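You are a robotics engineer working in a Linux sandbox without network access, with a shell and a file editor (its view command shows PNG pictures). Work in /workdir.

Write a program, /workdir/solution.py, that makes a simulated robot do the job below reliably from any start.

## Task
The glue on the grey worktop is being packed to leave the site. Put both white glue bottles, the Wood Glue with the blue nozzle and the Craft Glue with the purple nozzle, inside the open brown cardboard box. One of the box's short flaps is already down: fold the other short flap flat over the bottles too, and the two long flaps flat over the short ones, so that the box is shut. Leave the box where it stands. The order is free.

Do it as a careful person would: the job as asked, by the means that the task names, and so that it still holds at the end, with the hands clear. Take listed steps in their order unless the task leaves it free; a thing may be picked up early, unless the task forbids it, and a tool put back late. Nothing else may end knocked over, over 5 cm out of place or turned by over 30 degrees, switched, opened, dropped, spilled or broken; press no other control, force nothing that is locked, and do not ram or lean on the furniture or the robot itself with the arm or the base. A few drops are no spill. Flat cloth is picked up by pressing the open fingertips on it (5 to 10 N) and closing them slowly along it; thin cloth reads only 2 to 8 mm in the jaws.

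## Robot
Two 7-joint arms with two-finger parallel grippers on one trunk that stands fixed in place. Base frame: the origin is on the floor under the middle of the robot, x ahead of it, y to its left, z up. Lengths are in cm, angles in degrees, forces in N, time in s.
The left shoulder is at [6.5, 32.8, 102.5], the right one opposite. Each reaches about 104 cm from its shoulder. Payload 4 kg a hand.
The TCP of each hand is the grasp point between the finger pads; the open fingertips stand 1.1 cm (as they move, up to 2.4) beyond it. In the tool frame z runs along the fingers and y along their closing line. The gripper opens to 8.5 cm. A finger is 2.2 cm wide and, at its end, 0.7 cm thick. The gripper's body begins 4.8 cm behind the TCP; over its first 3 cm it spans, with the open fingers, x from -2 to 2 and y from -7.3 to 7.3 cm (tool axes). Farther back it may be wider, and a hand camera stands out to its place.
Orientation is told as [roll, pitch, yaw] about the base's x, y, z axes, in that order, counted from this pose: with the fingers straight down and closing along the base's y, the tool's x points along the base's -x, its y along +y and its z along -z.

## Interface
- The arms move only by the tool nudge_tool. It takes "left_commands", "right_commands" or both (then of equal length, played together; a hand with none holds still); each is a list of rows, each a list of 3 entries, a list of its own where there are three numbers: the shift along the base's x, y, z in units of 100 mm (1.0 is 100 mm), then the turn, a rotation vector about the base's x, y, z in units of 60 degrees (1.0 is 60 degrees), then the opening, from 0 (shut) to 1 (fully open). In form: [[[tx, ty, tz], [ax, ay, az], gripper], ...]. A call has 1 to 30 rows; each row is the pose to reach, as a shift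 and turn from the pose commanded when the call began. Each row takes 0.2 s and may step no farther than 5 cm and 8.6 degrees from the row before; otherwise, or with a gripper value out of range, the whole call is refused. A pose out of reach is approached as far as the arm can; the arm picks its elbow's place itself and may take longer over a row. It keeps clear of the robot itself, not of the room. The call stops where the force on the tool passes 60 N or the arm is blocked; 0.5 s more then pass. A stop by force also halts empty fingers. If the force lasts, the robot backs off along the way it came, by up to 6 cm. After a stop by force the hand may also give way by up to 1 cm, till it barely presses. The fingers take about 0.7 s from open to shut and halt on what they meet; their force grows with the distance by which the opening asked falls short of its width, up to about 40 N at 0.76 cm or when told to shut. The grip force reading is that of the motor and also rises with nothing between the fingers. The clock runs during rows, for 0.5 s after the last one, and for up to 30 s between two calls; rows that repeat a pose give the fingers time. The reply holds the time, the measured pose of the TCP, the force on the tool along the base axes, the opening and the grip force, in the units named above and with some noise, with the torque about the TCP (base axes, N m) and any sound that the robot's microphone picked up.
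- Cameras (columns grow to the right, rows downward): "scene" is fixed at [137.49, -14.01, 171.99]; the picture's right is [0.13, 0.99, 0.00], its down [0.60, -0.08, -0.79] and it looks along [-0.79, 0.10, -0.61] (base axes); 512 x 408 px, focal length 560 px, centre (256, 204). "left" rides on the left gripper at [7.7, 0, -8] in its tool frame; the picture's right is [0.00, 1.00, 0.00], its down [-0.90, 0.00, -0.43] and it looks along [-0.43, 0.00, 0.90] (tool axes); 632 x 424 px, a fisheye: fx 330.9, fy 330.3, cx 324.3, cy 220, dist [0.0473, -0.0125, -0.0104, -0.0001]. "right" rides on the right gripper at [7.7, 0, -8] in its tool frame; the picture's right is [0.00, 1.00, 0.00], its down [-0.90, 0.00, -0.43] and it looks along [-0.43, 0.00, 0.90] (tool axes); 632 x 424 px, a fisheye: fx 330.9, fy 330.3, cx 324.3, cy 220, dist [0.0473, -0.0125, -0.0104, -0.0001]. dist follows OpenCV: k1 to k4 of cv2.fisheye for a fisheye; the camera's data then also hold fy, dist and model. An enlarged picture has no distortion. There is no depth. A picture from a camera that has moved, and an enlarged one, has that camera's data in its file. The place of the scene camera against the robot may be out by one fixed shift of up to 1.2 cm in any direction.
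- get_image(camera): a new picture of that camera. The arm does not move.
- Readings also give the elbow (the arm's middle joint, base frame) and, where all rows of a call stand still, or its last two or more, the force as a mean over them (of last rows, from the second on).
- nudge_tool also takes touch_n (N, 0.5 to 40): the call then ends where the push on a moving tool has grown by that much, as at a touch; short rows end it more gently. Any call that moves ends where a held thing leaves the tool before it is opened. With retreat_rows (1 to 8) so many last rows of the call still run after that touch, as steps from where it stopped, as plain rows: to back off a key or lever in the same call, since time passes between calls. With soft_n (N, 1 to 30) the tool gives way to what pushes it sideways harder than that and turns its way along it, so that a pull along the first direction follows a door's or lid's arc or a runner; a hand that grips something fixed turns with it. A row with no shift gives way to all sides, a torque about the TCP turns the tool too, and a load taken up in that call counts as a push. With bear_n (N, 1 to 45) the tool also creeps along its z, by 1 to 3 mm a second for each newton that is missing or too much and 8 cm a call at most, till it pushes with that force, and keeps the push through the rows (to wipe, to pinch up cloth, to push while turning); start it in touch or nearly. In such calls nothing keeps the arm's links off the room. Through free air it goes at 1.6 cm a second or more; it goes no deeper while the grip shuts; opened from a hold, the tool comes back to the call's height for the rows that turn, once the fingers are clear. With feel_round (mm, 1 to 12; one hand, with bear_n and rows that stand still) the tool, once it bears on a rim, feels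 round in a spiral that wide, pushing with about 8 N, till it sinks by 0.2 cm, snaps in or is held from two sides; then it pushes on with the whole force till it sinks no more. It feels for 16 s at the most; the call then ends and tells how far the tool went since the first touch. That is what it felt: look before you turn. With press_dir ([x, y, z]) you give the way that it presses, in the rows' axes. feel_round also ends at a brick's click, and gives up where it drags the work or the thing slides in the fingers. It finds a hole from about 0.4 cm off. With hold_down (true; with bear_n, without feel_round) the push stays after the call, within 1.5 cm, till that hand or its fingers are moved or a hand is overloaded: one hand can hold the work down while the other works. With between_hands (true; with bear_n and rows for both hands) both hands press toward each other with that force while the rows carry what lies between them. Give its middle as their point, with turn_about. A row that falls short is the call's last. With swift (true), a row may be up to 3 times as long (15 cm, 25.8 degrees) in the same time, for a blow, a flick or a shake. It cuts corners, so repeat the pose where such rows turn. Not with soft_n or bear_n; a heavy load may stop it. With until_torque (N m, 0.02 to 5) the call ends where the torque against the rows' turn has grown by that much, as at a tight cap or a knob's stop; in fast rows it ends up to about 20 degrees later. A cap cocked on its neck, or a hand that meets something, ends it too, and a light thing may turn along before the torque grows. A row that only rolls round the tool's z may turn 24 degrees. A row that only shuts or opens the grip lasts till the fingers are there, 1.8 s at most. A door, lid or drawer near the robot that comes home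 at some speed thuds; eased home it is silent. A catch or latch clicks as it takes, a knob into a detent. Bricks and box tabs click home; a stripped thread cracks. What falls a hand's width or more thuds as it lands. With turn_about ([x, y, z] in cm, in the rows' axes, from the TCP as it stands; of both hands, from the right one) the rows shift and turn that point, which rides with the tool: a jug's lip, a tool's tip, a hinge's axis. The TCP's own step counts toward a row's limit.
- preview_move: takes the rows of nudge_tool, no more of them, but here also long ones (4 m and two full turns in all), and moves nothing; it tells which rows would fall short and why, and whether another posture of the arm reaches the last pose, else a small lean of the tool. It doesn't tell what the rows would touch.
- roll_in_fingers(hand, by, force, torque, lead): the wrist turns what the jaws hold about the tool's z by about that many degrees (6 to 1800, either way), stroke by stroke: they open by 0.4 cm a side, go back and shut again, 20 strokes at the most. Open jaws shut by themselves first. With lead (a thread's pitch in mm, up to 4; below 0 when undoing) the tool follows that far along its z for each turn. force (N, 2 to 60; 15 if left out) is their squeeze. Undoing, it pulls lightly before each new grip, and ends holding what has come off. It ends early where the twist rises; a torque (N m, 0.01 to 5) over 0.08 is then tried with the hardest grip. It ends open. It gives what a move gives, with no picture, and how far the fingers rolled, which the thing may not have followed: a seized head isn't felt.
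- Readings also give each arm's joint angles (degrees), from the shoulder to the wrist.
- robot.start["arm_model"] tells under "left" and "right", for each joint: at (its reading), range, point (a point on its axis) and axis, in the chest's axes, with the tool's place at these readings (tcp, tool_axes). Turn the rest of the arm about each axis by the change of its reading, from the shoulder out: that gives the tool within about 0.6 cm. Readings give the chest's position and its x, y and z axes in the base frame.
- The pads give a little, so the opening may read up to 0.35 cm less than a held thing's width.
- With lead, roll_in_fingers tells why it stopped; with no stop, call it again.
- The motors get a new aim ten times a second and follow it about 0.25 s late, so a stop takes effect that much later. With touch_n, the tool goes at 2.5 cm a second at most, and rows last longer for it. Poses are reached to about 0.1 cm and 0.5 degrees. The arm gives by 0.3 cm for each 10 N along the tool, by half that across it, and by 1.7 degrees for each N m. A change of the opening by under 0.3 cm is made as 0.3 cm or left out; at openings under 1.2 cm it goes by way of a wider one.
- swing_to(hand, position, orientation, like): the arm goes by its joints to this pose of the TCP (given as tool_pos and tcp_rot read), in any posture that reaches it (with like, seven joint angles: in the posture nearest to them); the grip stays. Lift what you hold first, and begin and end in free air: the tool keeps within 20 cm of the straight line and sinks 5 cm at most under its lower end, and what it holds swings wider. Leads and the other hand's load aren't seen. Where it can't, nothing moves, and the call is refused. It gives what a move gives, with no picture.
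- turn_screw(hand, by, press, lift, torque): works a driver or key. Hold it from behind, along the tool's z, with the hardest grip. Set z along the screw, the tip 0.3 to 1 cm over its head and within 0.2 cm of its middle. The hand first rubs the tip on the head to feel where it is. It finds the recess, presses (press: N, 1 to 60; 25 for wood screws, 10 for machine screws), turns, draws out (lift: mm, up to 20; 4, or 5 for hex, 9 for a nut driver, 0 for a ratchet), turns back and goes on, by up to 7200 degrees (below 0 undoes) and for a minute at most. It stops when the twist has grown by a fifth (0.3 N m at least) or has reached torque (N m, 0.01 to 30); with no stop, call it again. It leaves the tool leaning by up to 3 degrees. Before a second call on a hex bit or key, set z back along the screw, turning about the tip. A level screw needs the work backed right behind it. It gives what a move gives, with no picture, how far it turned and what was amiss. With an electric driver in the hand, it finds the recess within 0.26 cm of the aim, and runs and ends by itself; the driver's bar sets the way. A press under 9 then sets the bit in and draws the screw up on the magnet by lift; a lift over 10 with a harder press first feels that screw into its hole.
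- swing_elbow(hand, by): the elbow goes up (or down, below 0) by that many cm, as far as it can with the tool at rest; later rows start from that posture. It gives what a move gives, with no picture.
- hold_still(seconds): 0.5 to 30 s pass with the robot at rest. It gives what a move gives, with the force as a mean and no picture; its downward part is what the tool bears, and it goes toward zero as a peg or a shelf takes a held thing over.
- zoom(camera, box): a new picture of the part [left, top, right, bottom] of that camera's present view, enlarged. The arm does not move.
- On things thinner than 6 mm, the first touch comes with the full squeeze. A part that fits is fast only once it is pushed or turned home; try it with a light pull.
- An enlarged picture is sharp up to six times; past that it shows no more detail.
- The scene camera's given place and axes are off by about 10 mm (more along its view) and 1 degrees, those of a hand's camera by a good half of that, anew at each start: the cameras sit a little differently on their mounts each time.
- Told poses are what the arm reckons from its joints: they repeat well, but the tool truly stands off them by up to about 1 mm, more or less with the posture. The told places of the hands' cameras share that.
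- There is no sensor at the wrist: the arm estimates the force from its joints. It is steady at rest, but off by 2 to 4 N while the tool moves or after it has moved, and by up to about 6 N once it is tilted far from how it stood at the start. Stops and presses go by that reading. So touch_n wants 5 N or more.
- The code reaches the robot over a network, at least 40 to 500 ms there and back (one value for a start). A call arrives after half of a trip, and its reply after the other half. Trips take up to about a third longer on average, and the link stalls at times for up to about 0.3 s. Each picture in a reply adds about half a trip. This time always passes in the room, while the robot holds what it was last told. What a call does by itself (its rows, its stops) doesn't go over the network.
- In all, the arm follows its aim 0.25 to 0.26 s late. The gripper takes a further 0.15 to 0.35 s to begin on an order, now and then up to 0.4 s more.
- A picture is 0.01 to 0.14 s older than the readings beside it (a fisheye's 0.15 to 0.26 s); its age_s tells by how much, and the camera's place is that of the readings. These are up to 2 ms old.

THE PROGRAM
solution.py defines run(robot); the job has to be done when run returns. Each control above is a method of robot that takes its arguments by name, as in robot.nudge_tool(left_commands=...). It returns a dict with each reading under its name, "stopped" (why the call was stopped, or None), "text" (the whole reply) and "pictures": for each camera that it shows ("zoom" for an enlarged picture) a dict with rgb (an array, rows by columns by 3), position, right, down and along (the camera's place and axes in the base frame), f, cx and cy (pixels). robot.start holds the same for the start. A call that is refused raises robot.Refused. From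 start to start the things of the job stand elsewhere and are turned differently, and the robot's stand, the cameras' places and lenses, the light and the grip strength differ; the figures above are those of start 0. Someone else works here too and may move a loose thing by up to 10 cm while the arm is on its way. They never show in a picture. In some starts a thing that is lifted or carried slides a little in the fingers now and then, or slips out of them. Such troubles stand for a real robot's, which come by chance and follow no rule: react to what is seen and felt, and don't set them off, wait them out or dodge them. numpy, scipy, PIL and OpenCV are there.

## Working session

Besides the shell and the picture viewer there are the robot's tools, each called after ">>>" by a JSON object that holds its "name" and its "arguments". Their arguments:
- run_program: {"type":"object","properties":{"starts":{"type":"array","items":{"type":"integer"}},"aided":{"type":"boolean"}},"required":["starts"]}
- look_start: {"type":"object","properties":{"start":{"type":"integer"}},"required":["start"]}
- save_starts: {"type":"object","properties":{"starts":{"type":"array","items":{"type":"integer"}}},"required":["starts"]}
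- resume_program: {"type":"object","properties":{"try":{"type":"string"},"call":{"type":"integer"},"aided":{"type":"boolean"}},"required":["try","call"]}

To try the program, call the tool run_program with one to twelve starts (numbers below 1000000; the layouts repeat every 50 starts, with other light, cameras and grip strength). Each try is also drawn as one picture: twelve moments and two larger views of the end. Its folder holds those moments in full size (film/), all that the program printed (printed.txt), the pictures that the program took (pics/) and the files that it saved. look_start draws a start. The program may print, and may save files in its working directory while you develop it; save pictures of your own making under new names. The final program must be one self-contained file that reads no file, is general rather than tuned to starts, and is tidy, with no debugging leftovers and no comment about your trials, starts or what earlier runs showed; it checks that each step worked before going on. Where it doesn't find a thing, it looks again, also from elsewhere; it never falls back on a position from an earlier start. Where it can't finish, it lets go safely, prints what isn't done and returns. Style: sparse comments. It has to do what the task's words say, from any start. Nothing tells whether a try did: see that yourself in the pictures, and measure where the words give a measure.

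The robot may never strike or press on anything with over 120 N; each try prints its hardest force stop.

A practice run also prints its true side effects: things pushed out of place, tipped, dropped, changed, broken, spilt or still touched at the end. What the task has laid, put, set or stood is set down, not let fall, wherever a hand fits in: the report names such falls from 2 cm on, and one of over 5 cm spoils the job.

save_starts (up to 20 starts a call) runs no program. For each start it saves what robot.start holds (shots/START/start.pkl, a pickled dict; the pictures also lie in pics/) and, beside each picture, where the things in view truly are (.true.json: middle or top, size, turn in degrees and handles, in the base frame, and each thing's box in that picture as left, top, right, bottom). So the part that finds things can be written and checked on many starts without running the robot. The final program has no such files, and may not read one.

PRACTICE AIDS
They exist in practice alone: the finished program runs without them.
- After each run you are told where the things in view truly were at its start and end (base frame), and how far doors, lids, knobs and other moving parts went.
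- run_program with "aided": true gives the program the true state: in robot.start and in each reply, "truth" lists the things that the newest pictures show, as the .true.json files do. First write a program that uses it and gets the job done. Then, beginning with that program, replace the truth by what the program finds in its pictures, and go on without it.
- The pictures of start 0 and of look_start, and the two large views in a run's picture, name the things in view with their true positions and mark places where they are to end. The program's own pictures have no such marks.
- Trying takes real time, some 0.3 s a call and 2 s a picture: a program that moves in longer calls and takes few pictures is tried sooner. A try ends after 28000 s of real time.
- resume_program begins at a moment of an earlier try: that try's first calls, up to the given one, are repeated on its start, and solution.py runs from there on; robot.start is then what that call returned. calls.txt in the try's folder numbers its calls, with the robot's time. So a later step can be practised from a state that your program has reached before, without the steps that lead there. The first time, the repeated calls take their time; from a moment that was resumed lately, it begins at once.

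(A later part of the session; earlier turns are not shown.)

View /workdir/runs/007_start2/film.png

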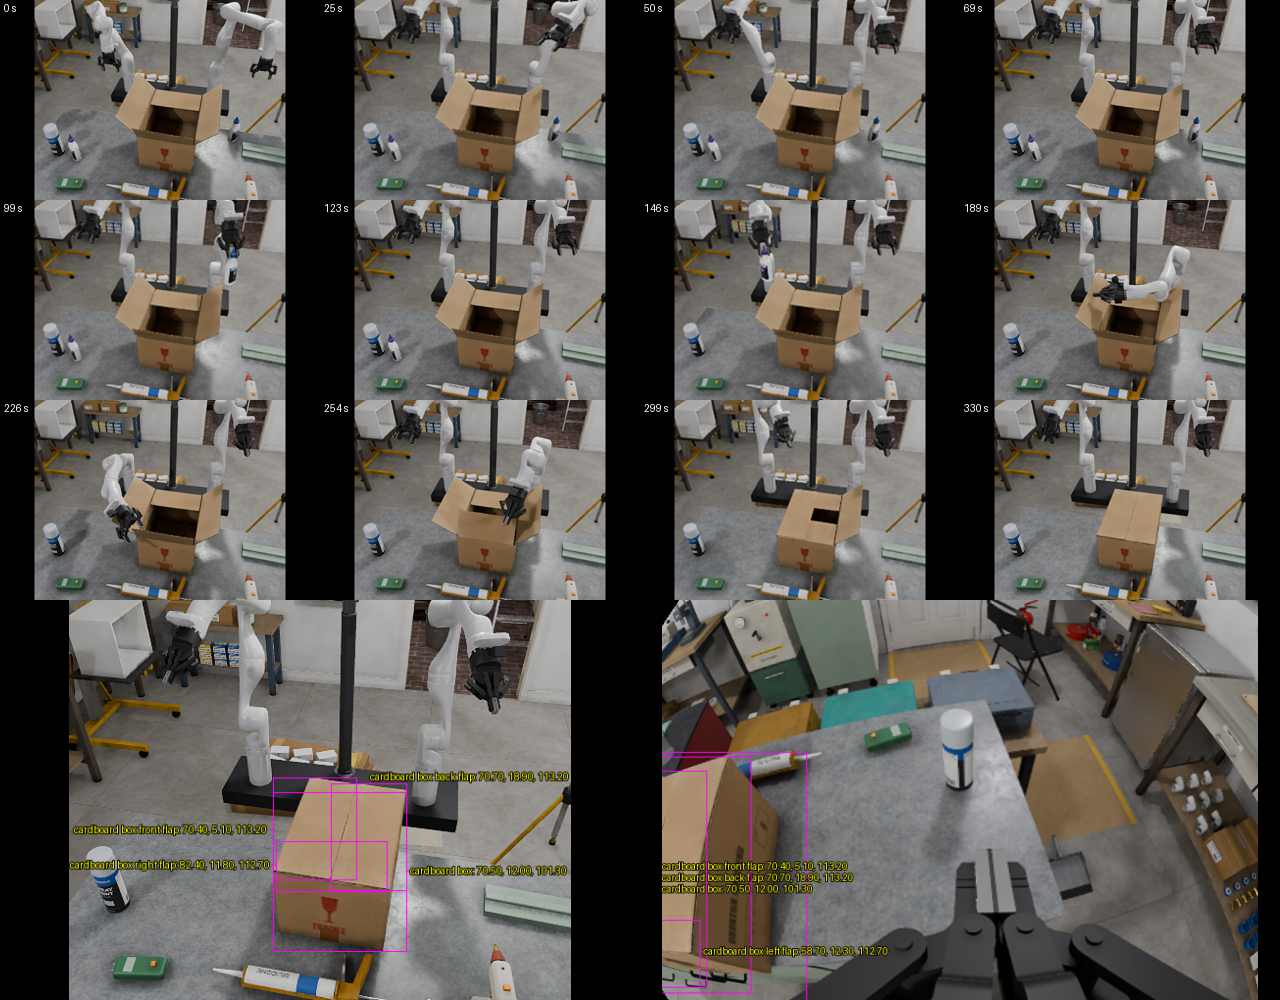

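```bash
cd /workdir/dev; wc -l *.py; cat p1_model.py
```

```text
   16 common.py
   28 kin0.py
   41 lib0.py
   12 mont.py
  318 p1_model.py
  436 p2_plan.py
   50 p3_truth.py
  375 p4_job.py
    5 run_truth.py
   21 t_flap.py
   25 t_plan.py
 1327 total
"""Packs the two glue bottles into the cardboard box and folds its flaps shut.

Lengths are in cm and angles in degrees. A tool pose is [x, y, z, heading, tilt, roll]:
tilt 0 points the fingers down, roll 0 keeps the hand camera on top.
"""
import cv2
import numpy as np
from scipy import ndimage
from scipy.spatial.transform import Rotation

HANDS = ("left", "right")
UP = np.array([0.0, 0.0, 1.0])
FINGERS_DOWN = np.diag([-1.0, 1.0, -1.0])
FULL_OPENING = 8.5
WRIST_BACK = 30.95

WORKTOP = 90.0
CARD = 0.4
BOX_HALF = np.array([18.9, 13.9])
BOX_HEIGHT = 22.7
# direction from the box's middle, hinge distance, hinge height, half width, length
FLAPS = np.array([[0, 18.7, 22.7, 13.4, 13.7], [90, 13.7, 23.2, 18.8, 13.6],
                  [-90, 13.7, 23.2, 18.8, 13.6], [180, 18.7, 22.7, 13.4, 13.7]])
FLAP_NAMES = ("short flap", "first long flap", "second long flap", "folded short flap")
FLAT = -90.0

CAP_HEIGHT = 13.5
CAP_RADIUS = 1.5
BOTTLE_HEIGHT = 17.5
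BOTTLE_HALF = np.array([3.3, 2.1])


class Trouble(Exception):
    """A step could not be done."""


# ---------------------------------------------------------------- geometry

def unit(v):
    return v / np.maximum(np.linalg.norm(v, axis=-1, keepdims=True), 1e-9)


def dot(a, b):
    return (a * b).sum(-1)


def wrap(angle):
    return (angle + 180.0) % 360.0 - 180.0


def level(heading):
    a = np.radians(heading)
    return np.stack([np.cos(a), np.sin(a), np.zeros_like(a)], -1)


def heading_of(v):
    return np.degrees(np.arctan2(v[..., 1], v[..., 0]))


def angle_between(a, b):
    return np.degrees(np.arccos(np.clip(dot(unit(a), unit(b)), -1, 1)))


def axes_of(pose):
    """The tool's axes, as columns."""
    a, t, r = (np.radians(pose[..., i]) for i in (3, 4, 5))
    ca, sa, ct, st = np.cos(a), np.sin(a), np.cos(t), np.sin(t)
    cr, sr = np.cos(r)[..., None], np.sin(r)[..., None]
    top = np.stack([ct * ca, ct * sa, st], -1)
    side = np.stack([sa, -ca, np.zeros_like(a)], -1)
    along = np.stack([st * ca, st * sa, -ct], -1)
    return np.stack([cr * top + sr * side, cr * side - sr * top, along], -1)


def pose_of(position, axes, near=None):
    """The pose with these axes; of the ways to write it, the one closest to `near`."""
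    pose = np.r_[position, heading_of(axes[:, 2]), angle_between(axes[:, 2], -UP), 0.0]
    if near is not None and pose[4] < 3:
        pose[3:5] = near[3], pose[4] * np.cos(np.radians(pose[3] - near[3]))
    plain = axes_of(pose)
    pose[5] = np.degrees(np.arctan2(axes[:, 0] @ plain[:, 1], axes[:, 0] @ plain[:, 0]))
    if near is None:
        return pose
    ways = np.array([pose, np.r_[position, pose[3] + 180, -pose[4], pose[5] + 180]])
    ways[:, 3:] = near[3:] + wrap(ways[:, 3:] - near[3:])
    return ways[np.argmin(np.abs(ways - near).sum(1))]


def shifted(pose, by):
    return pose + np.concatenate([by, np.zeros_like(by)], -1)


def backed(pose, by):
    return shifted(pose, -by * axes_of(pose)[..., 2])


def between(keys, counts):
    """Poses along straight legs between key poses, the first key left out."""
    legs = []
    for k, n in enumerate(counts):
        f = (np.arange(1, n + 1) / n)[:, None]
        legs.append(keys[..., k, None, :] * (1 - f) + keys[..., k + 1, None, :] * f)
    return np.concatenate(legs, -2)


def leg_lengths(keys, cm, degrees):
    axes = Rotation.from_matrix(axes_of(keys))
    step = np.diff(keys, axis=0)
    turn = np.maximum(np.degrees((axes[1:] * axes[:-1].inv()).magnitude()),
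                      0.6 * np.abs(step[:, 3:]).max(1))
    return np.maximum(np.linalg.norm(step[:, :3], axis=1) / cm, turn / degrees)


def finely(keys, cm=1.5, degrees=3.0):
    return between(keys, np.maximum(np.ceil(leg_lengths(keys, cm, degrees)), 1).astype(int))


# ---------------------------------------------------------------- the robot

def fingertip(width):
    return 2.4 - 1.3 * (width / FULL_OPENING) ** 2.5


def hand_spheres(width):
    """Rows of x, y, z, radius in the tool frame; the first four are the finger pads."""
    k, tip = width / FULL_OPENING, fingertip(width)
    joint = np.array([1.8 + 4.3 * k, tip - 4.9])
    knuckle = np.array([4.8 + 0.9 * k ** 0.5, -6.3 - 2.2 * k])
    paired = [(0, width / 2 + 0.25, tip - 1.0, 1.1), (0, width / 2 + 0.25, tip - 2.6, 1.15),
              (0, *joint, 1.4), (0, *(joint + knuckle) / 2, 1.35), (0, *knuckle, 1.35),
              (0, 1.0 + 0.25 * width, -4.6, 1.9), (0, 2.0, -7.2, 2.3),
              (5.9, 2.8, -15.2, 2.1), (-3.8, 1.2, -9.2, 1.9)]
    rows = [(x, s * y, z, r) for x, y, z, r in paired for s in (1, -1)]
    rows += [(8.0, 0, -9.8, 1.9), (5.3, 0, -11.3, 1.3), (-3.8, 0, -11.0, 1.9), (0, 0, -11.6, 4.0)]
    rows += [(0, 0, z, 3.9) for z in (-14.8, -18, -21.3, -24.6)]
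    return np.array(rows + [(0, 0, -28, 4.5), (0, 0, -WRIST_BACK, 5.0)])


class Arm:
    def __init__(self, start, hand):
        model = start["arm_model"][hand]
        chest, origin = np.array(start["chest axes"]).T, np.array(start["chest position"])
        self.hand = hand
        self.side = 1 if hand == "left" else -1
        self.points = np.array(model["point"]) @ chest.T + origin
        self.joint_axes = unit(np.array(model["axis"]) @ chest.T)
        self.zero = np.radians(model["at"])
        self.range = np.radians(model["range"])
        self.tcp = chest @ model["tcp"] + origin
        self.tool = self.told_axes(start)
        self.shoulder = np.r_[self.points[0, :2], self.points[1, 2]]
        self.cross = np.array([np.cross(np.eye(3), a) for a in self.joint_axes])
        self.q = self.zero.copy()
        self.pose = pose_of(self.tcp, self.tool)
        self.width = FULL_OPENING

    def told_axes(self, reply):
        told = Rotation.from_euler("xyz", reply[self.hand + "_tcp_rot"], degrees=True)
        return told.as_matrix() @ FINGERS_DOWN

    def forward(self, q):
        """TCP, tool axes, joint points and joint axes for rows of joint angles."""
        n = len(q)
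        sin, versin = np.sin(q - self.zero), 1 - np.cos(q - self.zero)
        turns = (np.eye(3) + sin[..., None, None] * self.cross
                 + versin[..., None, None] * (self.cross @ self.cross))
        points, axes = np.empty((n, 7, 3)), np.empty((n, 7, 3))
        points[:, 0], axes[:, 0], turn = self.points[0], self.joint_axes[0], turns[:, 0]
        for i in range(1, 7):
            flat = turn.reshape(-1, 3)
            points[:, i] = points[:, i - 1] + (flat @ (self.points[i] - self.points[i - 1])).reshape(n, 3)
            axes[:, i] = (flat @ self.joint_axes[i]).reshape(n, 3)
            turn = turn @ turns[:, i]
        return points[:, 6] + turn @ (self.tcp - self.points[6]), turn @ self.tool, points, axes

    def step(self, q, position, axes):
        """The least joint motion toward a pose, which is how the arm itself moves."""
        tcp, now, points, joint_axes = self.forward(q)
        spin = axes @ now.transpose(0, 2, 1)
        spin = spin[:, [2, 0, 1], [1, 2, 0]] - spin[:, [1, 2, 0], [2, 0, 1]]
        error = np.concatenate([position - tcp, 15 * spin], 1)
        jac = np.concatenate([np.cross(joint_axes, tcp[:, None] - points), 30 * joint_axes], 2)
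        move = (jac @ np.linalg.solve(jac.transpose(0, 2, 1) @ jac + 2 * np.eye(6), error[..., None]))[..., 0]
        return q + move / np.maximum(1, np.abs(move).max(1, keepdims=True) / 0.5), points[:, 3], error

    def follow(self, q, poses):
        """Joint angles and elbow places along each of a batch of paths."""
        axes = axes_of(poses)
        q = np.broadcast_to(q, (len(poses), 7))
        joints, elbows = [], []
        for t in range(poses.shape[1]):
            q, elbow, _ = self.step(q, poses[:, t, :3], axes[:, t])
            joints.append(q)
            elbows.append(elbow)
        return np.stack(joints, 1), np.stack(elbows[1:] + [self.forward(q)[2][:, 3]], 1)

    def roomy_posture(self, pose):
        """The elbow-up posture for a pose that leaves the joints most room."""
        q = np.random.default_rng(0).uniform(*self.range.T, (200, 7)) * 0.6
        for _ in range(40):
            q, elbow, error = self.step(q, pose[:3], axes_of(pose)[None])
            q = np.clip(q, *self.range.T)
        outward = self.side * np.cross(level(pose[3]), elbow - self.shoulder)[:, 2]
        cost = ((q ** 2 * [1, 0, 1, 0, 1, 0, 0.3]).sum(1) + ((outward - 3) / 15) ** 2
                - 0.1 * elbow[:, 2] + 10 * np.linalg.norm(error, axis=1))
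        return q[np.argmin(cost)]

    def capsules(self):
        tcp, axes, points, _ = (v[0] for v in self.forward(self.q[None]))
        return [(self.shoulder, points[3], 7.0), (points[3], points[5], 7.0),
                (points[5], tcp - 5 * axes[:, 2], 10.0)]


# ---------------------------------------------------------------- the things

class Box:
    def __init__(self, x, y, yaw, angles=(30.0, 45.0, 45.0, FLAT)):
        self.origin = np.array([x, y, WORKTOP])
        self.yaw = yaw
        self.angles = np.array(angles, float)
        self.axes = np.column_stack([level(yaw), level(yaw + 90), UP])

    def values(self):
        return np.r_[self.origin[:2], self.yaw, self.angles]

    def with_angle(self, flap, angle):
        other = Box(*self.values()[:3], self.angles)
        other.angles[flap] = angle
        return other

    def local(self, points):
        return (points - self.origin) @ self.axes

    def place(self, u, v, height):
        return self.origin + np.stack(np.broadcast_arrays(u, v, height), -1) @ self.axes.T

    def opening(self):
        return self.place((FLAPS[3, 4] - FLAPS[3, 1] + BOX_HALF[0]) / 2, 0.0, BOX_HEIGHT)

    def holds(self, point):
        u, v, height = self.local(point)
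        return abs(u) < BOX_HALF[0] and abs(v) < BOX_HALF[1] and height < BOX_HEIGHT - 2

    def flap_frame(self, flap, angle):
        """Middle of the hinge, and the directions along it, up the flap and out of its outer face."""
        direction, distance, height = FLAPS[flap, :3]
        out, a = level(self.yaw + direction), np.radians(angle)[..., None]
        return (self.origin + distance * out + height * UP, np.cross(UP, out),
                out * np.sin(a) + UP * np.cos(a), out * np.cos(a) - UP * np.sin(a))

    def flap_distance(self, flap, x, y, z, angle):
        direction, distance, height, half, length = FLAPS[flap].tolist()
        c, s = level(self.yaw + direction)[:2].tolist()
        x, y = x - float(self.origin[0]), y - float(self.origin[1])
        out, z = c * x + s * y - distance, z - (WORKTOP + height)
        a = np.radians(angle).astype(x.dtype)
        radial, normal = out * np.sin(a) + z * np.cos(a), out * np.cos(a) - z * np.sin(a)
        radial = np.maximum(np.abs(radial - length / 2) - length / 2, 0)
        beside = np.maximum(np.abs(c * y - s * x) - half, 0)
        return np.sqrt(radial * radial + normal * normal + beside * beside) - CARD / 2

    def distance(self, x, y, z, skip=None):
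        c, s = self.axes[:2, 0].tolist()
        dx, dy = x - float(self.origin[0]), y - float(self.origin[1])
        u = np.abs(c * dx + s * dy) - float(FLAPS[0, 1])
        v = np.abs(c * dy - s * dx) - float(FLAPS[1, 1])
        inside = np.minimum(np.maximum(u, v), 0)
        u, v, above = np.maximum(u, 0), np.maximum(v, 0), np.maximum(z - (WORKTOP + BOX_HEIGHT + 0.3), 0)
        nearest = np.sqrt(u * u + v * v + inside * inside + above * above) - CARD / 2
        for flap in range(4):
            if flap != skip:
                nearest = np.minimum(nearest, self.flap_distance(flap, x, y, z, self.angles[flap]))
        return nearest


class Bottle:
    """A bottle by the middle of its cap and the direction in which its nozzle points."""

    def __init__(self, cap, axis=UP):
        self.cap, self.axis = np.array(cap, float), unit(np.array(axis, float))

    def at(self, height):
        return self.cap + (height - CAP_HEIGHT) * self.axis

    def standing(self):
        return self.axis[2] > 0.9

    def capsules(self):
        return [(self.at(2.5), self.at(9.0), 3.3), (self.at(12.0), self.at(16.2), 1.6)]

    def spheres(self):
        a = unit(np.cross(self.axis, UP if abs(self.axis[2]) < 0.7 else level(0.0)))
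        b = np.cross(self.axis, a)
        rim = [np.r_[self.at(1.2) + 1.9 * d, 1.6] for d in (a, b, -a, -b)]
        return np.array(rim + [np.r_[self.at(h), r] for h, r in ((3.3, 3.3), (6.3, 3.3), (9.2, 3.2), (16.2, 1.3))])


class World:
    """What a moving arm has to keep clear of."""

    def __init__(self, box, capsules=(), clutter=None):
        self.box, self.capsules, self.clutter = box, list(capsules), clutter

    def plus(self, capsules):
        return World(self.box, self.capsules + list(capsules), self.clutter)

    def distance(self, points, skip=None):
        """For points laid out as [..., xyz, n]; the worktop itself is left out."""
        x, y, z = (np.ascontiguousarray(points[..., i, :], np.float32) for i in range(3))
        nearest = self.box.distance(x, y, z, skip)
        for a, b, radius in self.capsules:
            low, high = (np.minimum(a, b) - radius - 9).tolist(), (np.maximum(a, b) + radius + 9).tolist()
            near = np.nonzero((x > low[0]) & (x < high[0]) & (y > low[1]) & (y < high[1]) & (z < high[2]))
            p = np.stack([x[near], y[near], z[near]], -1) - a
            p -= np.clip(p @ (b - a) / ((b - a) @ (b - a)), 0, 1)[:, None] * (b - a)
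            nearest[near] = np.minimum(nearest[near], np.sqrt(np.einsum("ij,ij->i", p, p)) - radius)
        return nearest
```

```bash
cd /workdir/dev; cat p2_plan.py
```

```text
# ---------------------------------------------------------------- planning

class Score:
    """Residuals of a batch of candidates; a fault of 1 or more rules one out."""

    def __init__(self, n):
        self.parts, self.fault = [], np.zeros(n)

    def cost(self, residual):
        self.parts.append(residual.reshape(len(self.fault), -1).astype(np.float32))

    def limit(self, excess, room, weight=1.0):
        x = np.maximum(excess / room, 0).reshape(len(self.fault), -1)
        self.cost(weight * (x + 5 * np.maximum(x - 0.7, 0)))
        self.fault = np.maximum(self.fault, x.max(1))

    def residuals(self):
        return np.concatenate(self.parts, 1)

    def total(self):
        return sum(np.einsum("ij,ij->i", p, p) for p in self.parts)


def optimise(judge, seeds, scale, keep=8, rounds=18):
    """Levenberg-Marquardt from the best seeds; gives values, cost and fault of the best result."""
    size = seeds.shape[1]
    cost = np.concatenate([judge(seeds[i:i + 300]).total() for i in range(0, len(seeds), 300)])
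    order = np.argsort(cost)[:keep]
    best, cost, damping = seeds[order], cost[order], np.full(len(order), 3.0)
    probes = np.vstack([np.zeros(size), 0.02 * np.diag(scale)])
    factors = np.array([0.1, 0.5, 3.0, 30.0])
    for turn in range(rounds):
        n, rows, before = len(best), np.arange(len(best)), cost
        r = judge((best[:, None] + probes).reshape(-1, size)).residuals().reshape(n, size + 1, -1)
        jac = (r[:, 1:] - r[:, :1]) / 0.02
        normal = (jac @ jac.transpose(0, 2, 1)).astype(float)
        slope = (jac @ r[:, 0, :, None]).astype(float)
        tries = damping[:, None] * factors
        steps = np.linalg.solve(normal[:, None] + tries[..., None, None] * np.eye(size), -slope[:, None])[..., 0]
        steps /= np.maximum(1, np.abs(steps).max(-1, keepdims=True) / 1.5)
        trials = best[:, None] + steps * scale
        costs = judge(trials.reshape(-1, size)).total().reshape(n, -1)
        pick = costs.argmin(1)
        better = costs[rows, pick] < cost
        best = np.where(better[:, None], trials[rows, pick], best)
        cost = np.minimum(costs[rows, pick], cost)
        damping = np.clip(np.where(better, tries[rows, pick], damping * 30), 0.05, 1e5)
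        if turn > 3 and (before - cost).max() < 0.01 * cost.min():
            break
        if turn % 4 == 3 and n > 2:
            order = np.argsort(cost)[:max(2, n * 2 // 3)]
            best, cost, damping = best[order], cost[order], damping[order]
    fault = judge(best).fault
    k = np.argmin(cost + 1e3 * (fault >= 1))
    return best[k], cost[k], fault[k]


def carried(poses, spheres):
    """Base-frame middles of tool-frame spheres, as [candidate, step, xyz, sphere]."""
    axes, middles = axes_of(poses).astype(np.float32), spheres[..., :3].astype(np.float32)
    turned = axes.reshape(len(poses), -1, 3) @ np.swapaxes(middles, -1, -2)
    return turned.reshape(*poses.shape[:2], 3, -1) + poses[..., :3, None].astype(np.float32)


def keep_clear(score, world, points, radii, margin=(3.0, 0.8), skip=None, worktop=True):
    """margin: the gap that is wanted and the gap that is needed."""
    radii, (wanted, needed) = np.float32(radii), (np.float32(m) for m in margin)
    score.limit(wanted - (world.distance(points, skip) - radii), wanted - needed, 0.5)
    if worktop:
        score.limit(0.8 - (points[..., 2, :] - radii - WORKTOP).min(-1), 0.8)
    if world.clutter is not None:
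        score.cost(0.4 * np.maximum(2.5 - (world.clutter.distance(points) - radii), 0))


LINK_STOPS = np.array([0.0, 0.25, 0.45, 0.62, 0.8])


def link_spheres(arm, elbows, wrists):
    fore = elbows[..., None] + (wrists - elbows)[..., None] * LINK_STOPS
    upper = elbows[..., None] + (arm.shoulder - elbows)[..., None] * LINK_STOPS[1:3]
    return np.concatenate([fore, upper], -1), np.array([6.5, 5.0, 4.8, 4.8, 4.8, 5.5, 5.5])


def judge_arm(score, arm, q, poses, world):
    """Reach, joint ranges and links along the paths; gives the joint angles."""
    wrists = poses[..., :3] - WRIST_BACK * axes_of(poses)[..., 2]
    stretch = np.linalg.norm(wrists - arm.shoulder, axis=-1)
    score.limit(stretch - 70.0, 3.0)
    score.limit(36.0 - stretch, 8.0)
    joints, elbows = arm.follow(q, poses)
    beyond = np.maximum(joints - arm.range[:, 1], arm.range[:, 0] - joints)
    score.limit(np.degrees(beyond[..., [0, 1, 2, 4, 6]]) + 25, 21.0, 0.7)
    score.limit(np.degrees(beyond[..., 5]) + 12, 10.0, 0.7)
    score.cost(0.03 * np.maximum(20 - np.degrees(np.abs(joints[..., 5])), 0))
    score.cost(1.2 * np.diff(joints, axis=1))
    keep_clear(score, world, *link_spheres(arm, elbows, wrists), margin=(5.0, 1.5))
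    return joints


def lead_in(arm, poses, steps=8):
    """Joint angles after a straight move to each of the poses."""
    keys = np.stack([np.broadcast_to(arm.pose, poses.shape), poses], 1)
    return arm.follow(arm.q, between(keys, [steps]))[0][:, -1]


def easing(world, pose, spheres, steps, margin):
    """Margins that begin at the gaps a hand already has."""
    gap = world.distance(carried(pose[None, None], spheres))[0] - spheres[:, 3]
    short = np.maximum(margin[1] + 0.6 - gap, 0) * np.linspace(1, 0, steps)[:, None]
    return margin[0] - short, margin[1] - short


def plan_transit(arm, world, goal, rng, held=None):
    """Key poses from the arm's present pose to the goal, or None."""
    spheres = hand_spheres(arm.width)
    if held is not None:
        spheres = np.vstack([spheres, held])

    def keys_of(vias):
        ends = np.broadcast_to([arm.pose, goal], (len(vias), 2, 6))
        return np.concatenate([ends[:, :1], vias.reshape(len(vias), -1, 6), ends[:, 1:]], 1)

    def judge_poses(poses, stride):
        score = Score(len(poses))
        margin = easing(world, arm.pose, spheres, poses.shape[1], (3.5, 0.8))
        points = carried(poses, spheres)
        keep_clear(score, world, points, spheres[:, 3], margin)
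        score.cost(0.05 * np.maximum(WORKTOP + 24 - (points[..., 2, :] - spheres[:, 3]).min(-1), 0))
        score.cost(0.08 * np.diff(poses, axis=1) * [1, 1, 1, 0.3, 0.3, 0.3])
        judge_arm(score, arm, arm.q, poses[:, stride - 1::stride], world)
        return score

    def judge(vias):
        return judge_poses(between(keys_of(vias), [12, 18, 12]), 3)

    straight = np.array([arm.pose, goal])
    ends_fault = judge_poses(np.array([[arm.pose, arm.pose]]), 1).fault[0]
    if judge_poses(finely(straight, 1.0)[None], 1).fault[0] < max(0.35, ends_fault + 0.02):
        return straight
    for n in (200, 600, 1200):
        seeds = np.empty((n, 2, 6))
        for k, end in enumerate(straight):
            f = rng.uniform(0, 0.4, (n, 1)) ** 1.5
            size = rng.uniform(0, 1, (n, 1))
            seeds[:, k] = backed(end * (1 - f) + straight[1 - k] * f, size * rng.uniform(0, 22, (n, 1)))
            seeds[:, k] += size * rng.normal([0, 0, 10, 0, 8, 0], [6, 6, 7, 15, 12, 10], (n, 6))
        vias, _, _ = optimise(judge, seeds.reshape(n, -1), np.tile([4, 4, 4, 12, 12, 15], 2), n // 40, 14)
        keys = keys_of(vias[None])[0]
        if judge_poses(finely(keys)[None], 1).fault[0] < 1:
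            return keys
    return None


def plan_unfolding(arm, world, goal, rng):
    """Postures that lead from the arm's first posture to one with room to work."""
    last = arm.roomy_posture(goal)
    spheres = hand_spheres(FULL_OPENING)

    def judge(vias):
        ends = np.broadcast_to([arm.q, last], (len(vias), 2, 7))
        q = between(np.concatenate([ends[:, :1], vias.reshape(-1, 2, 7), ends[:, 1:]], 1), [8, 8, 8])
        tcp, axes, points, _ = (v.reshape(*q.shape[:2], *v.shape[1:]) for v in arm.forward(q.reshape(-1, 7)))
        hand = axes @ spheres[:, :3].T + tcp[..., None]
        score = Score(len(q))
        keep_clear(score, world, hand, spheres[:, 3], (8.0, 1.0))
        keep_clear(score, world, *link_spheres(arm, points[:, :, 3], points[:, :, 5]), margin=(8.0, 2.0))
        score.limit(np.degrees(np.maximum(q - arm.range[:, 1], arm.range[:, 0] - q)) + 5, 6.0)
        score.cost(0.3 * np.maximum(arm.pose[2] + 2 - tcp[..., 2], 0))
        score.cost(0.1 * np.diff(tcp, axis=1))
        score.cost(3 * np.diff(q, axis=1, prepend=ends[:, :1]))
        return score

    line = np.r_[arm.q * 2 + last, arm.q + last * 2] / 3
    seeds = line + rng.normal(0, 0.3, (150, 14)) * np.linspace(0, 1, 150)[:, None]
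    vias, _, fault = optimise(judge, seeds, np.full(14, 0.2), 4, 12)
    return np.vstack([vias.reshape(2, 7), last]), fault


def plan_view(arm, world, target, rng, distance, pitch=35.0, aside=0.0, roll=0.0):
    """A pose whose camera sees the target: that far off, `pitch` from straight down."""
    bearing = heading_of(target - arm.shoulder)
    spheres = hand_spheres(arm.width)
    wish = np.array([distance, bearing + aside, pitch, roll])

    def pose_for(v):
        sight = level(v[:, 1]) * np.sin(np.radians(v[:, 2:3])) - UP * np.cos(np.radians(v[:, 2:3]))
        pose = np.column_stack([target - v[:, :1] * sight, v[:, 1], v[:, 2] + 20, v[:, 3]])
        return shifted(pose, axes_of(pose) @ [-7.7, 0, 8.0]), pose[:, :3]

    def judge(v):
        poses, eyes = pose_for(v)
        score = Score(len(v))
        score.cost((v - wish) / [8, 25, 14, 20])
        keep_clear(score, world, carried(poses[:, None], spheres), spheres[:, 3], (7.0, 2.5))
        judge_arm(score, arm, lead_in(arm, poses), np.stack([poses, poses], 1), world)
        if not world.box.holds(target - 3 * UP) or target[2] < WORKTOP + BOX_HEIGHT - 3:
            ray = target[:, None] + unit(eyes - target)[..., None] * np.arange(2.0, 36.0, 1.5)
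            score.cost(np.maximum(3.5 - World(world.box).distance(ray), 0) * 0.4)
        return score

    seeds = wish + rng.normal(0, 1, (200, 4)) * [8, 30, 15, 5] * np.linspace(0, 1, 200)[:, None]
    v, cost, fault = optimise(judge, seeds, np.array([4.0, 10, 8, 10]), 4, 8)
    return (pose_for(v[None])[0][0], cost) if fault < 1 else (None, np.inf)


class Carry:
    """Taking a bottle with one arm and setting it down, in the box or at a spot on the worktop.

    The values are the grasp's heading and tilt, the spot in the box's frame, the turn on the way
    there and three poses in between.
    """
    SCALE = np.array([10, 6, 2.5, 2.5, 10] + [3, 3, 3, 10, 8] * 3, float)
    LEGS = [2, 8, 14, 10, 10, 2]
    HOVER, STANDOFF = 2.5, 11.0

    def __init__(self, arm, world, bottle, favoured=None, into_box=True, flip=False):
        self.arm, self.world, self.bottle = arm, world, bottle
        self.favoured, self.into_box, self.flip = favoured, into_box, flip
        self.fixed_grasp = None
        self.values, self.cost, self.fault = None, np.inf, np.inf
        upright = bottle.standing()
        self.hold_width = 2 * (CAP_RADIUS if upright else BOTTLE_HALF[0])
        self.open_width = 6.5 if upright else FULL_OPENING

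    def grasps(self, v):
        if self.fixed_grasp is not None:
            return np.tile(self.fixed_grasp, (len(v), 1))
        pose = np.column_stack([np.zeros((len(v), 3)), v[:, :2], np.zeros(len(v))])
        plain = axes_of(pose)
        if self.bottle.standing():
            return shifted(pose, self.bottle.cap + 0.35 * UP - 0.9 * plain[..., 2])
        nozzle = -self.bottle.axis if self.flip else self.bottle.axis
        usual = wrap(heading_of(self.bottle.cap - self.arm.shoulder) - heading_of(nozzle))
        roll = np.degrees(np.arctan2(plain[..., 1] @ nozzle, plain[..., 0] @ nozzle))
        pose[:, 5] = usual + wrap(roll - usual)
        return shifted(pose, self.bottle.at(6.0) + 0.3 * UP - 0.3 * plain[..., 2])

    def keys(self, v):
        """Key poses from the grasp to the set-down, and the bottle's spheres in the tool frame."""
        grasp = self.grasps(v)
        held = (self.bottle.spheres()[:, :3] - grasp[:, None, :3]) @ axes_of(grasp)
        down = grasp.copy()
        down[:, 3] += v[:, 4]
        middle = (self.bottle.at(7.0) - grasp[:, :3])[:, None] @ axes_of(grasp)
        height = (7.0 if self.bottle.standing() else BOTTLE_HALF[1]) + CARD * self.into_box
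        down[:, :3] = self.world.box.place(v[:, 2], v[:, 3], height) - dot(axes_of(down), middle)
        vias = np.concatenate([v[:, 5:].reshape(-1, 3, 5), np.tile(grasp[:, None, 5:], (1, 3, 1))], 2)
        vias[:, 0, :5] += grasp[:, :5]
        vias[:, 1:, :5] += down[:, None, :5]
        ends = [grasp, shifted(grasp, self.HOVER * UP), shifted(down, self.HOVER * UP), down]
        return np.concatenate([np.stack(ends[:2], 1), vias, np.stack(ends[2:], 1)], 1), held

    def judge(self, v, fine=False):
        keys, held = self.keys(v)
        grasp, down = keys[:, 0], keys[:, -1]
        poses = finely(keys[0])[None] if fine else between(keys, self.LEGS)
        score, world = Score(len(v)), self.world
        shut, spread = hand_spheres(self.hold_width), hand_spheres(self.open_width)
        keep_clear(score, world, carried(poses, shut), shut[:, 3], (3.0, 0.6))
        radii = self.bottle.spheres()[:, 3]
        load = carried(poses, held)
        from_start, from_end = (np.linalg.norm(poses[..., :3] - e[:, None, :3], axis=-1) for e in (grasp, down))
        gap = world.distance(self.bottle.spheres()[:, :3].T) - radii
        short = np.maximum(2.2 - gap, 0) * np.clip(1.5 - from_start / 10, 0, 1)[..., None]
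        keep_clear(score, world, load, radii, (3.4 - short, 1.0 - short), worktop=False)
        lowest = (load[..., 2, :] - radii).min(-1) - WORKTOP
        wanted = np.minimum(from_start, from_end)
        score.cost(0.15 * np.maximum(np.minimum(0.7 * wanted, 20 if self.into_box else 3) - 1 - lowest, 0))
        score.limit(2.0 - v[:, 7::5], 1.0)
        score.limit(np.abs(poses[..., 4] - grasp[:, None, 4]), 38.0, 0.6)
        score.cost(0.08 * np.diff(poses, axis=1) * [1, 1, 1, 0.3, 0.3, 0.3])
        free = [backed(down, d) for d in (0, 3, 6)]
        arm_path = [poses[:, ::1 if fine else 3], down[:, None], free[-1][:, None]]
        q = self.arm.q
        if self.fixed_grasp is None:
            approach = [backed(grasp, d) for d in np.linspace(self.STANDOFF, 0, 5)]
            free += approach
            arm_path.insert(0, np.stack(approach[::2], 1))
            q = lead_in(self.arm, approach[0])
            if self.bottle.standing():
                score.limit(np.abs(grasp[:, 4] - 35), 30.0 if self.into_box else 55.0, 1.2)
            else:
                score.limit(np.abs(axes_of(grasp)[:, 2, 1]), 0.36, 3.0)
                score.limit(np.abs(grasp[:, 4]) - 25, 30.0)
        keep_clear(score, world, carried(np.stack(free, 1), spread), spread[:, 3], (2.5, 0.5),
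                   worktop=self.bottle.standing())
        judge_arm(score, self.arm, q, np.concatenate(arm_path, 1), world)
        if self.into_box:
            score.limit(np.abs(v[:, 2:4]) - (BOX_HALF - 5), 2.0)
        else:
            score.limit(np.abs(v[:, 2:4] - self.favoured), 1.5)
        if self.favoured is not None:
            score.cost(0.3 * (v[:, 2:4] - self.favoured))
        return score

    def seeds(self, rng, n):
        box, shoulder = self.world.box, self.arm.shoulder
        v = np.zeros((n, len(self.SCALE)))
        v[:, 0] = heading_of(self.bottle.cap - shoulder) + rng.normal(0, 22, n)
        v[:, 1] = rng.uniform(15 if self.bottle.standing() else 0, 52 if self.into_box else 88, n)
        v[:, 2:4] = rng.uniform([-5, -9], [13, 9], (n, 2)) if self.into_box else self.favoured
        grasp = self.grasps(v)
        spot = box.place(v[:, 2], v[:, 3], 0.0)
        v[:, 4] = heading_of(spot - shoulder) - grasp[:, 3] + rng.normal(0, 15, n)
        way = (spot - grasp[:, :3])[:, :2]
        if not self.into_box:
            v[:, 4] *= rng.uniform(0, 1, n)
            bend = rng.normal(0, 4, (n, 2))
            for k, f in enumerate((0.3, -0.5, -0.2)):
                v[:, 5 + 5 * k:9 + 5 * k] = np.column_stack([f * way + bend, np.full(n, 3.0), f * v[:, 4]])
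            return v
        inward = unit((spot - shoulder)[:, :2])
        lift, lean = rng.uniform(25, 40, n), rng.uniform(0, 20, n)
        back = unit((shoulder - grasp[:, :3])[:, :2]) * rng.uniform(0, 22, (n, 1)) + rng.normal(0, 4, (n, 2))
        v[:, 5:10] = np.column_stack([back, lift * rng.uniform(0.5, 1, n), np.zeros(n), lean])
        over = -unit(way) * rng.uniform(0, 22, (n, 1)) - inward * rng.uniform(0, 22, (n, 1))
        v[:, 10:15] = np.column_stack([over, lift, -v[:, 4] * rng.uniform(0, 0.4, n), lean])
        within = (box.opening() - spot)[:, :2] * rng.uniform(0, 1, (n, 1)) - inward * rng.uniform(0, 7, (n, 1))
        v[:, 15:20] = np.column_stack([within, rng.uniform(14, 27, n), np.zeros(n), lean / 2])
        return v

    def solve(self, rng, n=900):
        seeds = self.seeds(rng, n) if n else self.values[None]
        if n and self.values is not None:
            seeds[0] = self.values
        self.values, self.cost, self.fault = optimise(self.judge, seeds, self.SCALE, max(1, n // 75), 22)
        if self.fault < 1:
            self.fault = self.judge(self.values[None], fine=True).fault[0]
        return self.fault < 1

    def path(self):
        return self.keys(self.values[None])[0][0]

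    def delivered(self):
        keys = self.path()
        turn = axes_of(keys[-1]) @ axes_of(keys[0]).T
        return Bottle(keys[-1, :3] + turn @ (self.bottle.cap - keys[0, :3]), turn @ self.bottle.axis)


def rank(plan):
    return plan.cost + 1e3 * (plan.fault >= 1)


def best_of(plans, rng, n=900):
    for plan in plans:
        plan.solve(rng, n)
    return min(plans, key=rank)


class Stroke:
    """Pushing a flap from its present angle to another, with the shut fingers or one open finger.

    The finger bears on the flap's face or, where the arm cannot get behind it, across an edge.
    The values are, for each of four stages: the fingertip's place along the hinge and up the flap,
    and the tool's heading, tilt and roll.
    """
    SCALE = np.tile([1.5, 1.0, 10, 10, 15], 4).astype(float)
    RADIUS, STANDOFF = 1.1, 2.5

    def __init__(self, arm, world, flap, last, finger=0):
        self.arm, self.world, self.flap, self.finger = arm, world, flap, finger
        self.first, self.last = world.box.angles[flap], last
        self.width = FULL_OPENING if finger else 0.0
        self.tip = np.array([0, finger * (FULL_OPENING / 2 + 0.4), fingertip(self.width) - 1.0])
        self.values, self.cost, self.fault = None, np.inf, np.inf

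    def contacts(self, v, steps):
        half, length = FLAPS[self.flap, 3:]
        stages = v.reshape(len(v), 4, 5)
        stages = np.concatenate([stages[:, :1], between(stages, [steps] * 3)], 1)
        angles = np.linspace(self.first, self.last, 3 * steps + 1)
        hinge, along, up, out = self.world.box.flap_frame(self.flap, angles)
        out = out * np.sign(self.first - self.last)
        s, r = stages[..., 0], stages[..., 1]
        poses = np.concatenate([np.zeros_like(stages[..., :3]), stages[..., 2:]], -1)
        axes = axes_of(poses)
        d = axes[..., 2]
        rising = np.maximum(dot(d, out), 0)
        room = np.stack([half - np.abs(s), length - r])
        entering = np.maximum(np.stack([-np.sign(s) * (d @ along), -dot(d, up)]), 0.02)
        edge = np.argmin(room / entering, 0)[None]
        overlap, entering = (np.take_along_axis(a, edge, 0)[0] for a in (room, entering))
        purchase = np.maximum(entering / np.hypot(entering, rising), 0.3)
        off = np.clip(overlap / entering, 0, 4) * rising + (self.RADIUS + CARD / 2) / purchase
        poses[..., :3] = hinge + s[..., None] * along + r[..., None] * up + off[..., None] * out - axes @ self.tip
        # the finger comes in from beside the edge that it is to cross
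        beside = np.where(edge[0, ..., None] == 0, np.sign(s)[..., None] * along, up)
        away = self.STANDOFF * unit(entering[..., None] * out + rising[..., None] * beside)
        before, after = shifted(poses[:, :1], away[:, :1]), shifted(poses[:, -1:], away[:, -1:])
        return (np.concatenate([before, poses, after], 1), np.r_[angles[0], angles, angles[-1]],
                room.min(0), r, purchase)

    def judge(self, v, steps=5):
        poses, angles, overlap, lever, purchase = self.contacts(v, steps)
        score, world = Score(len(v)), self.world
        spheres = hand_spheres(self.width)
        fingers = spheres[:, 2] > -5
        points = carried(poses, spheres)
        margin = np.where(fingers, 1.0, 2.5), np.where(fingers, -0.1, 0.6)
        keep_clear(score, world, points, spheres[:, 3], margin, self.flap)
        rest = (np.arange(len(spheres)) > 3) | (spheres[:, 1] * self.finger < 0)
        gap = world.box.flap_distance(self.flap, *(points[..., i, rest] for i in range(3)), angles[:, None])
        score.limit(np.where(fingers, 0.2, 2.0)[rest] - (gap - spheres[rest, 3]), np.where(fingers, 0.9, 1.6)[rest], 0.5)
        score.limit(2.2 - overlap, 1.6)
        score.limit(10.0 - lever, 3.5)
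        score.limit(1.0 - purchase, 0.55)
        if self.last <= FLAT:
            score.limit(poses[:, -2, 4] - 45, 25.0)
        score.cost(np.diff(v.reshape(-1, 4, 5), axis=1) * [0.15, 0.2, 0.02, 0.02, 0.015])
        score.cost(v[:, 4::5] * 0.004)
        tallest = np.clip(0.0, *sorted([self.first, self.last]))
        swept = World(world.box.with_angle(self.flap, tallest), world.capsules, world.clutter)
        judge_arm(score, self.arm, lead_in(self.arm, poses[:, 0], 10), poses, swept)
        return score

    def solve(self, rng, n=900):
        half, length = FLAPS[self.flap, 3:]
        hinge = self.world.box.flap_frame(self.flap, np.float64(0))[0]
        v = np.empty((n, 4, 5))
        at_edge = rng.random(n) < 0.6
        v[..., 0] = np.where(at_edge, rng.choice([-1, 1], n) * (half - 1.6), rng.uniform(3 - half, half - 3, n))[:, None]
        v[..., 1] = length - 2.0
        f = np.linspace(0, 1, 4)
        turn = rng.uniform(-75, 75, (n, 1))
        v[..., 2] = heading_of(hinge - self.arm.shoulder) + turn * (1 - f * rng.uniform(0, 0.8, (n, 1)))
        v[..., 3] = rng.uniform(45, 105, (n, 1)) * (1 - f ** 2) + rng.uniform(35, 85, (n, 1)) * f ** 2
        v[..., 4] = rng.normal(80 * self.finger, 35, (n, 1))
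        self.values, self.cost, self.fault = optimise(self.judge, v.reshape(n, -1), self.SCALE, n // 75, 22)
        if self.fault < 1:
            self.fault = self.judge(self.values[None], 12).fault[0]
        return self.fault < 1

    def path(self):
        return self.contacts(self.values[None], 12)[0][0]
```

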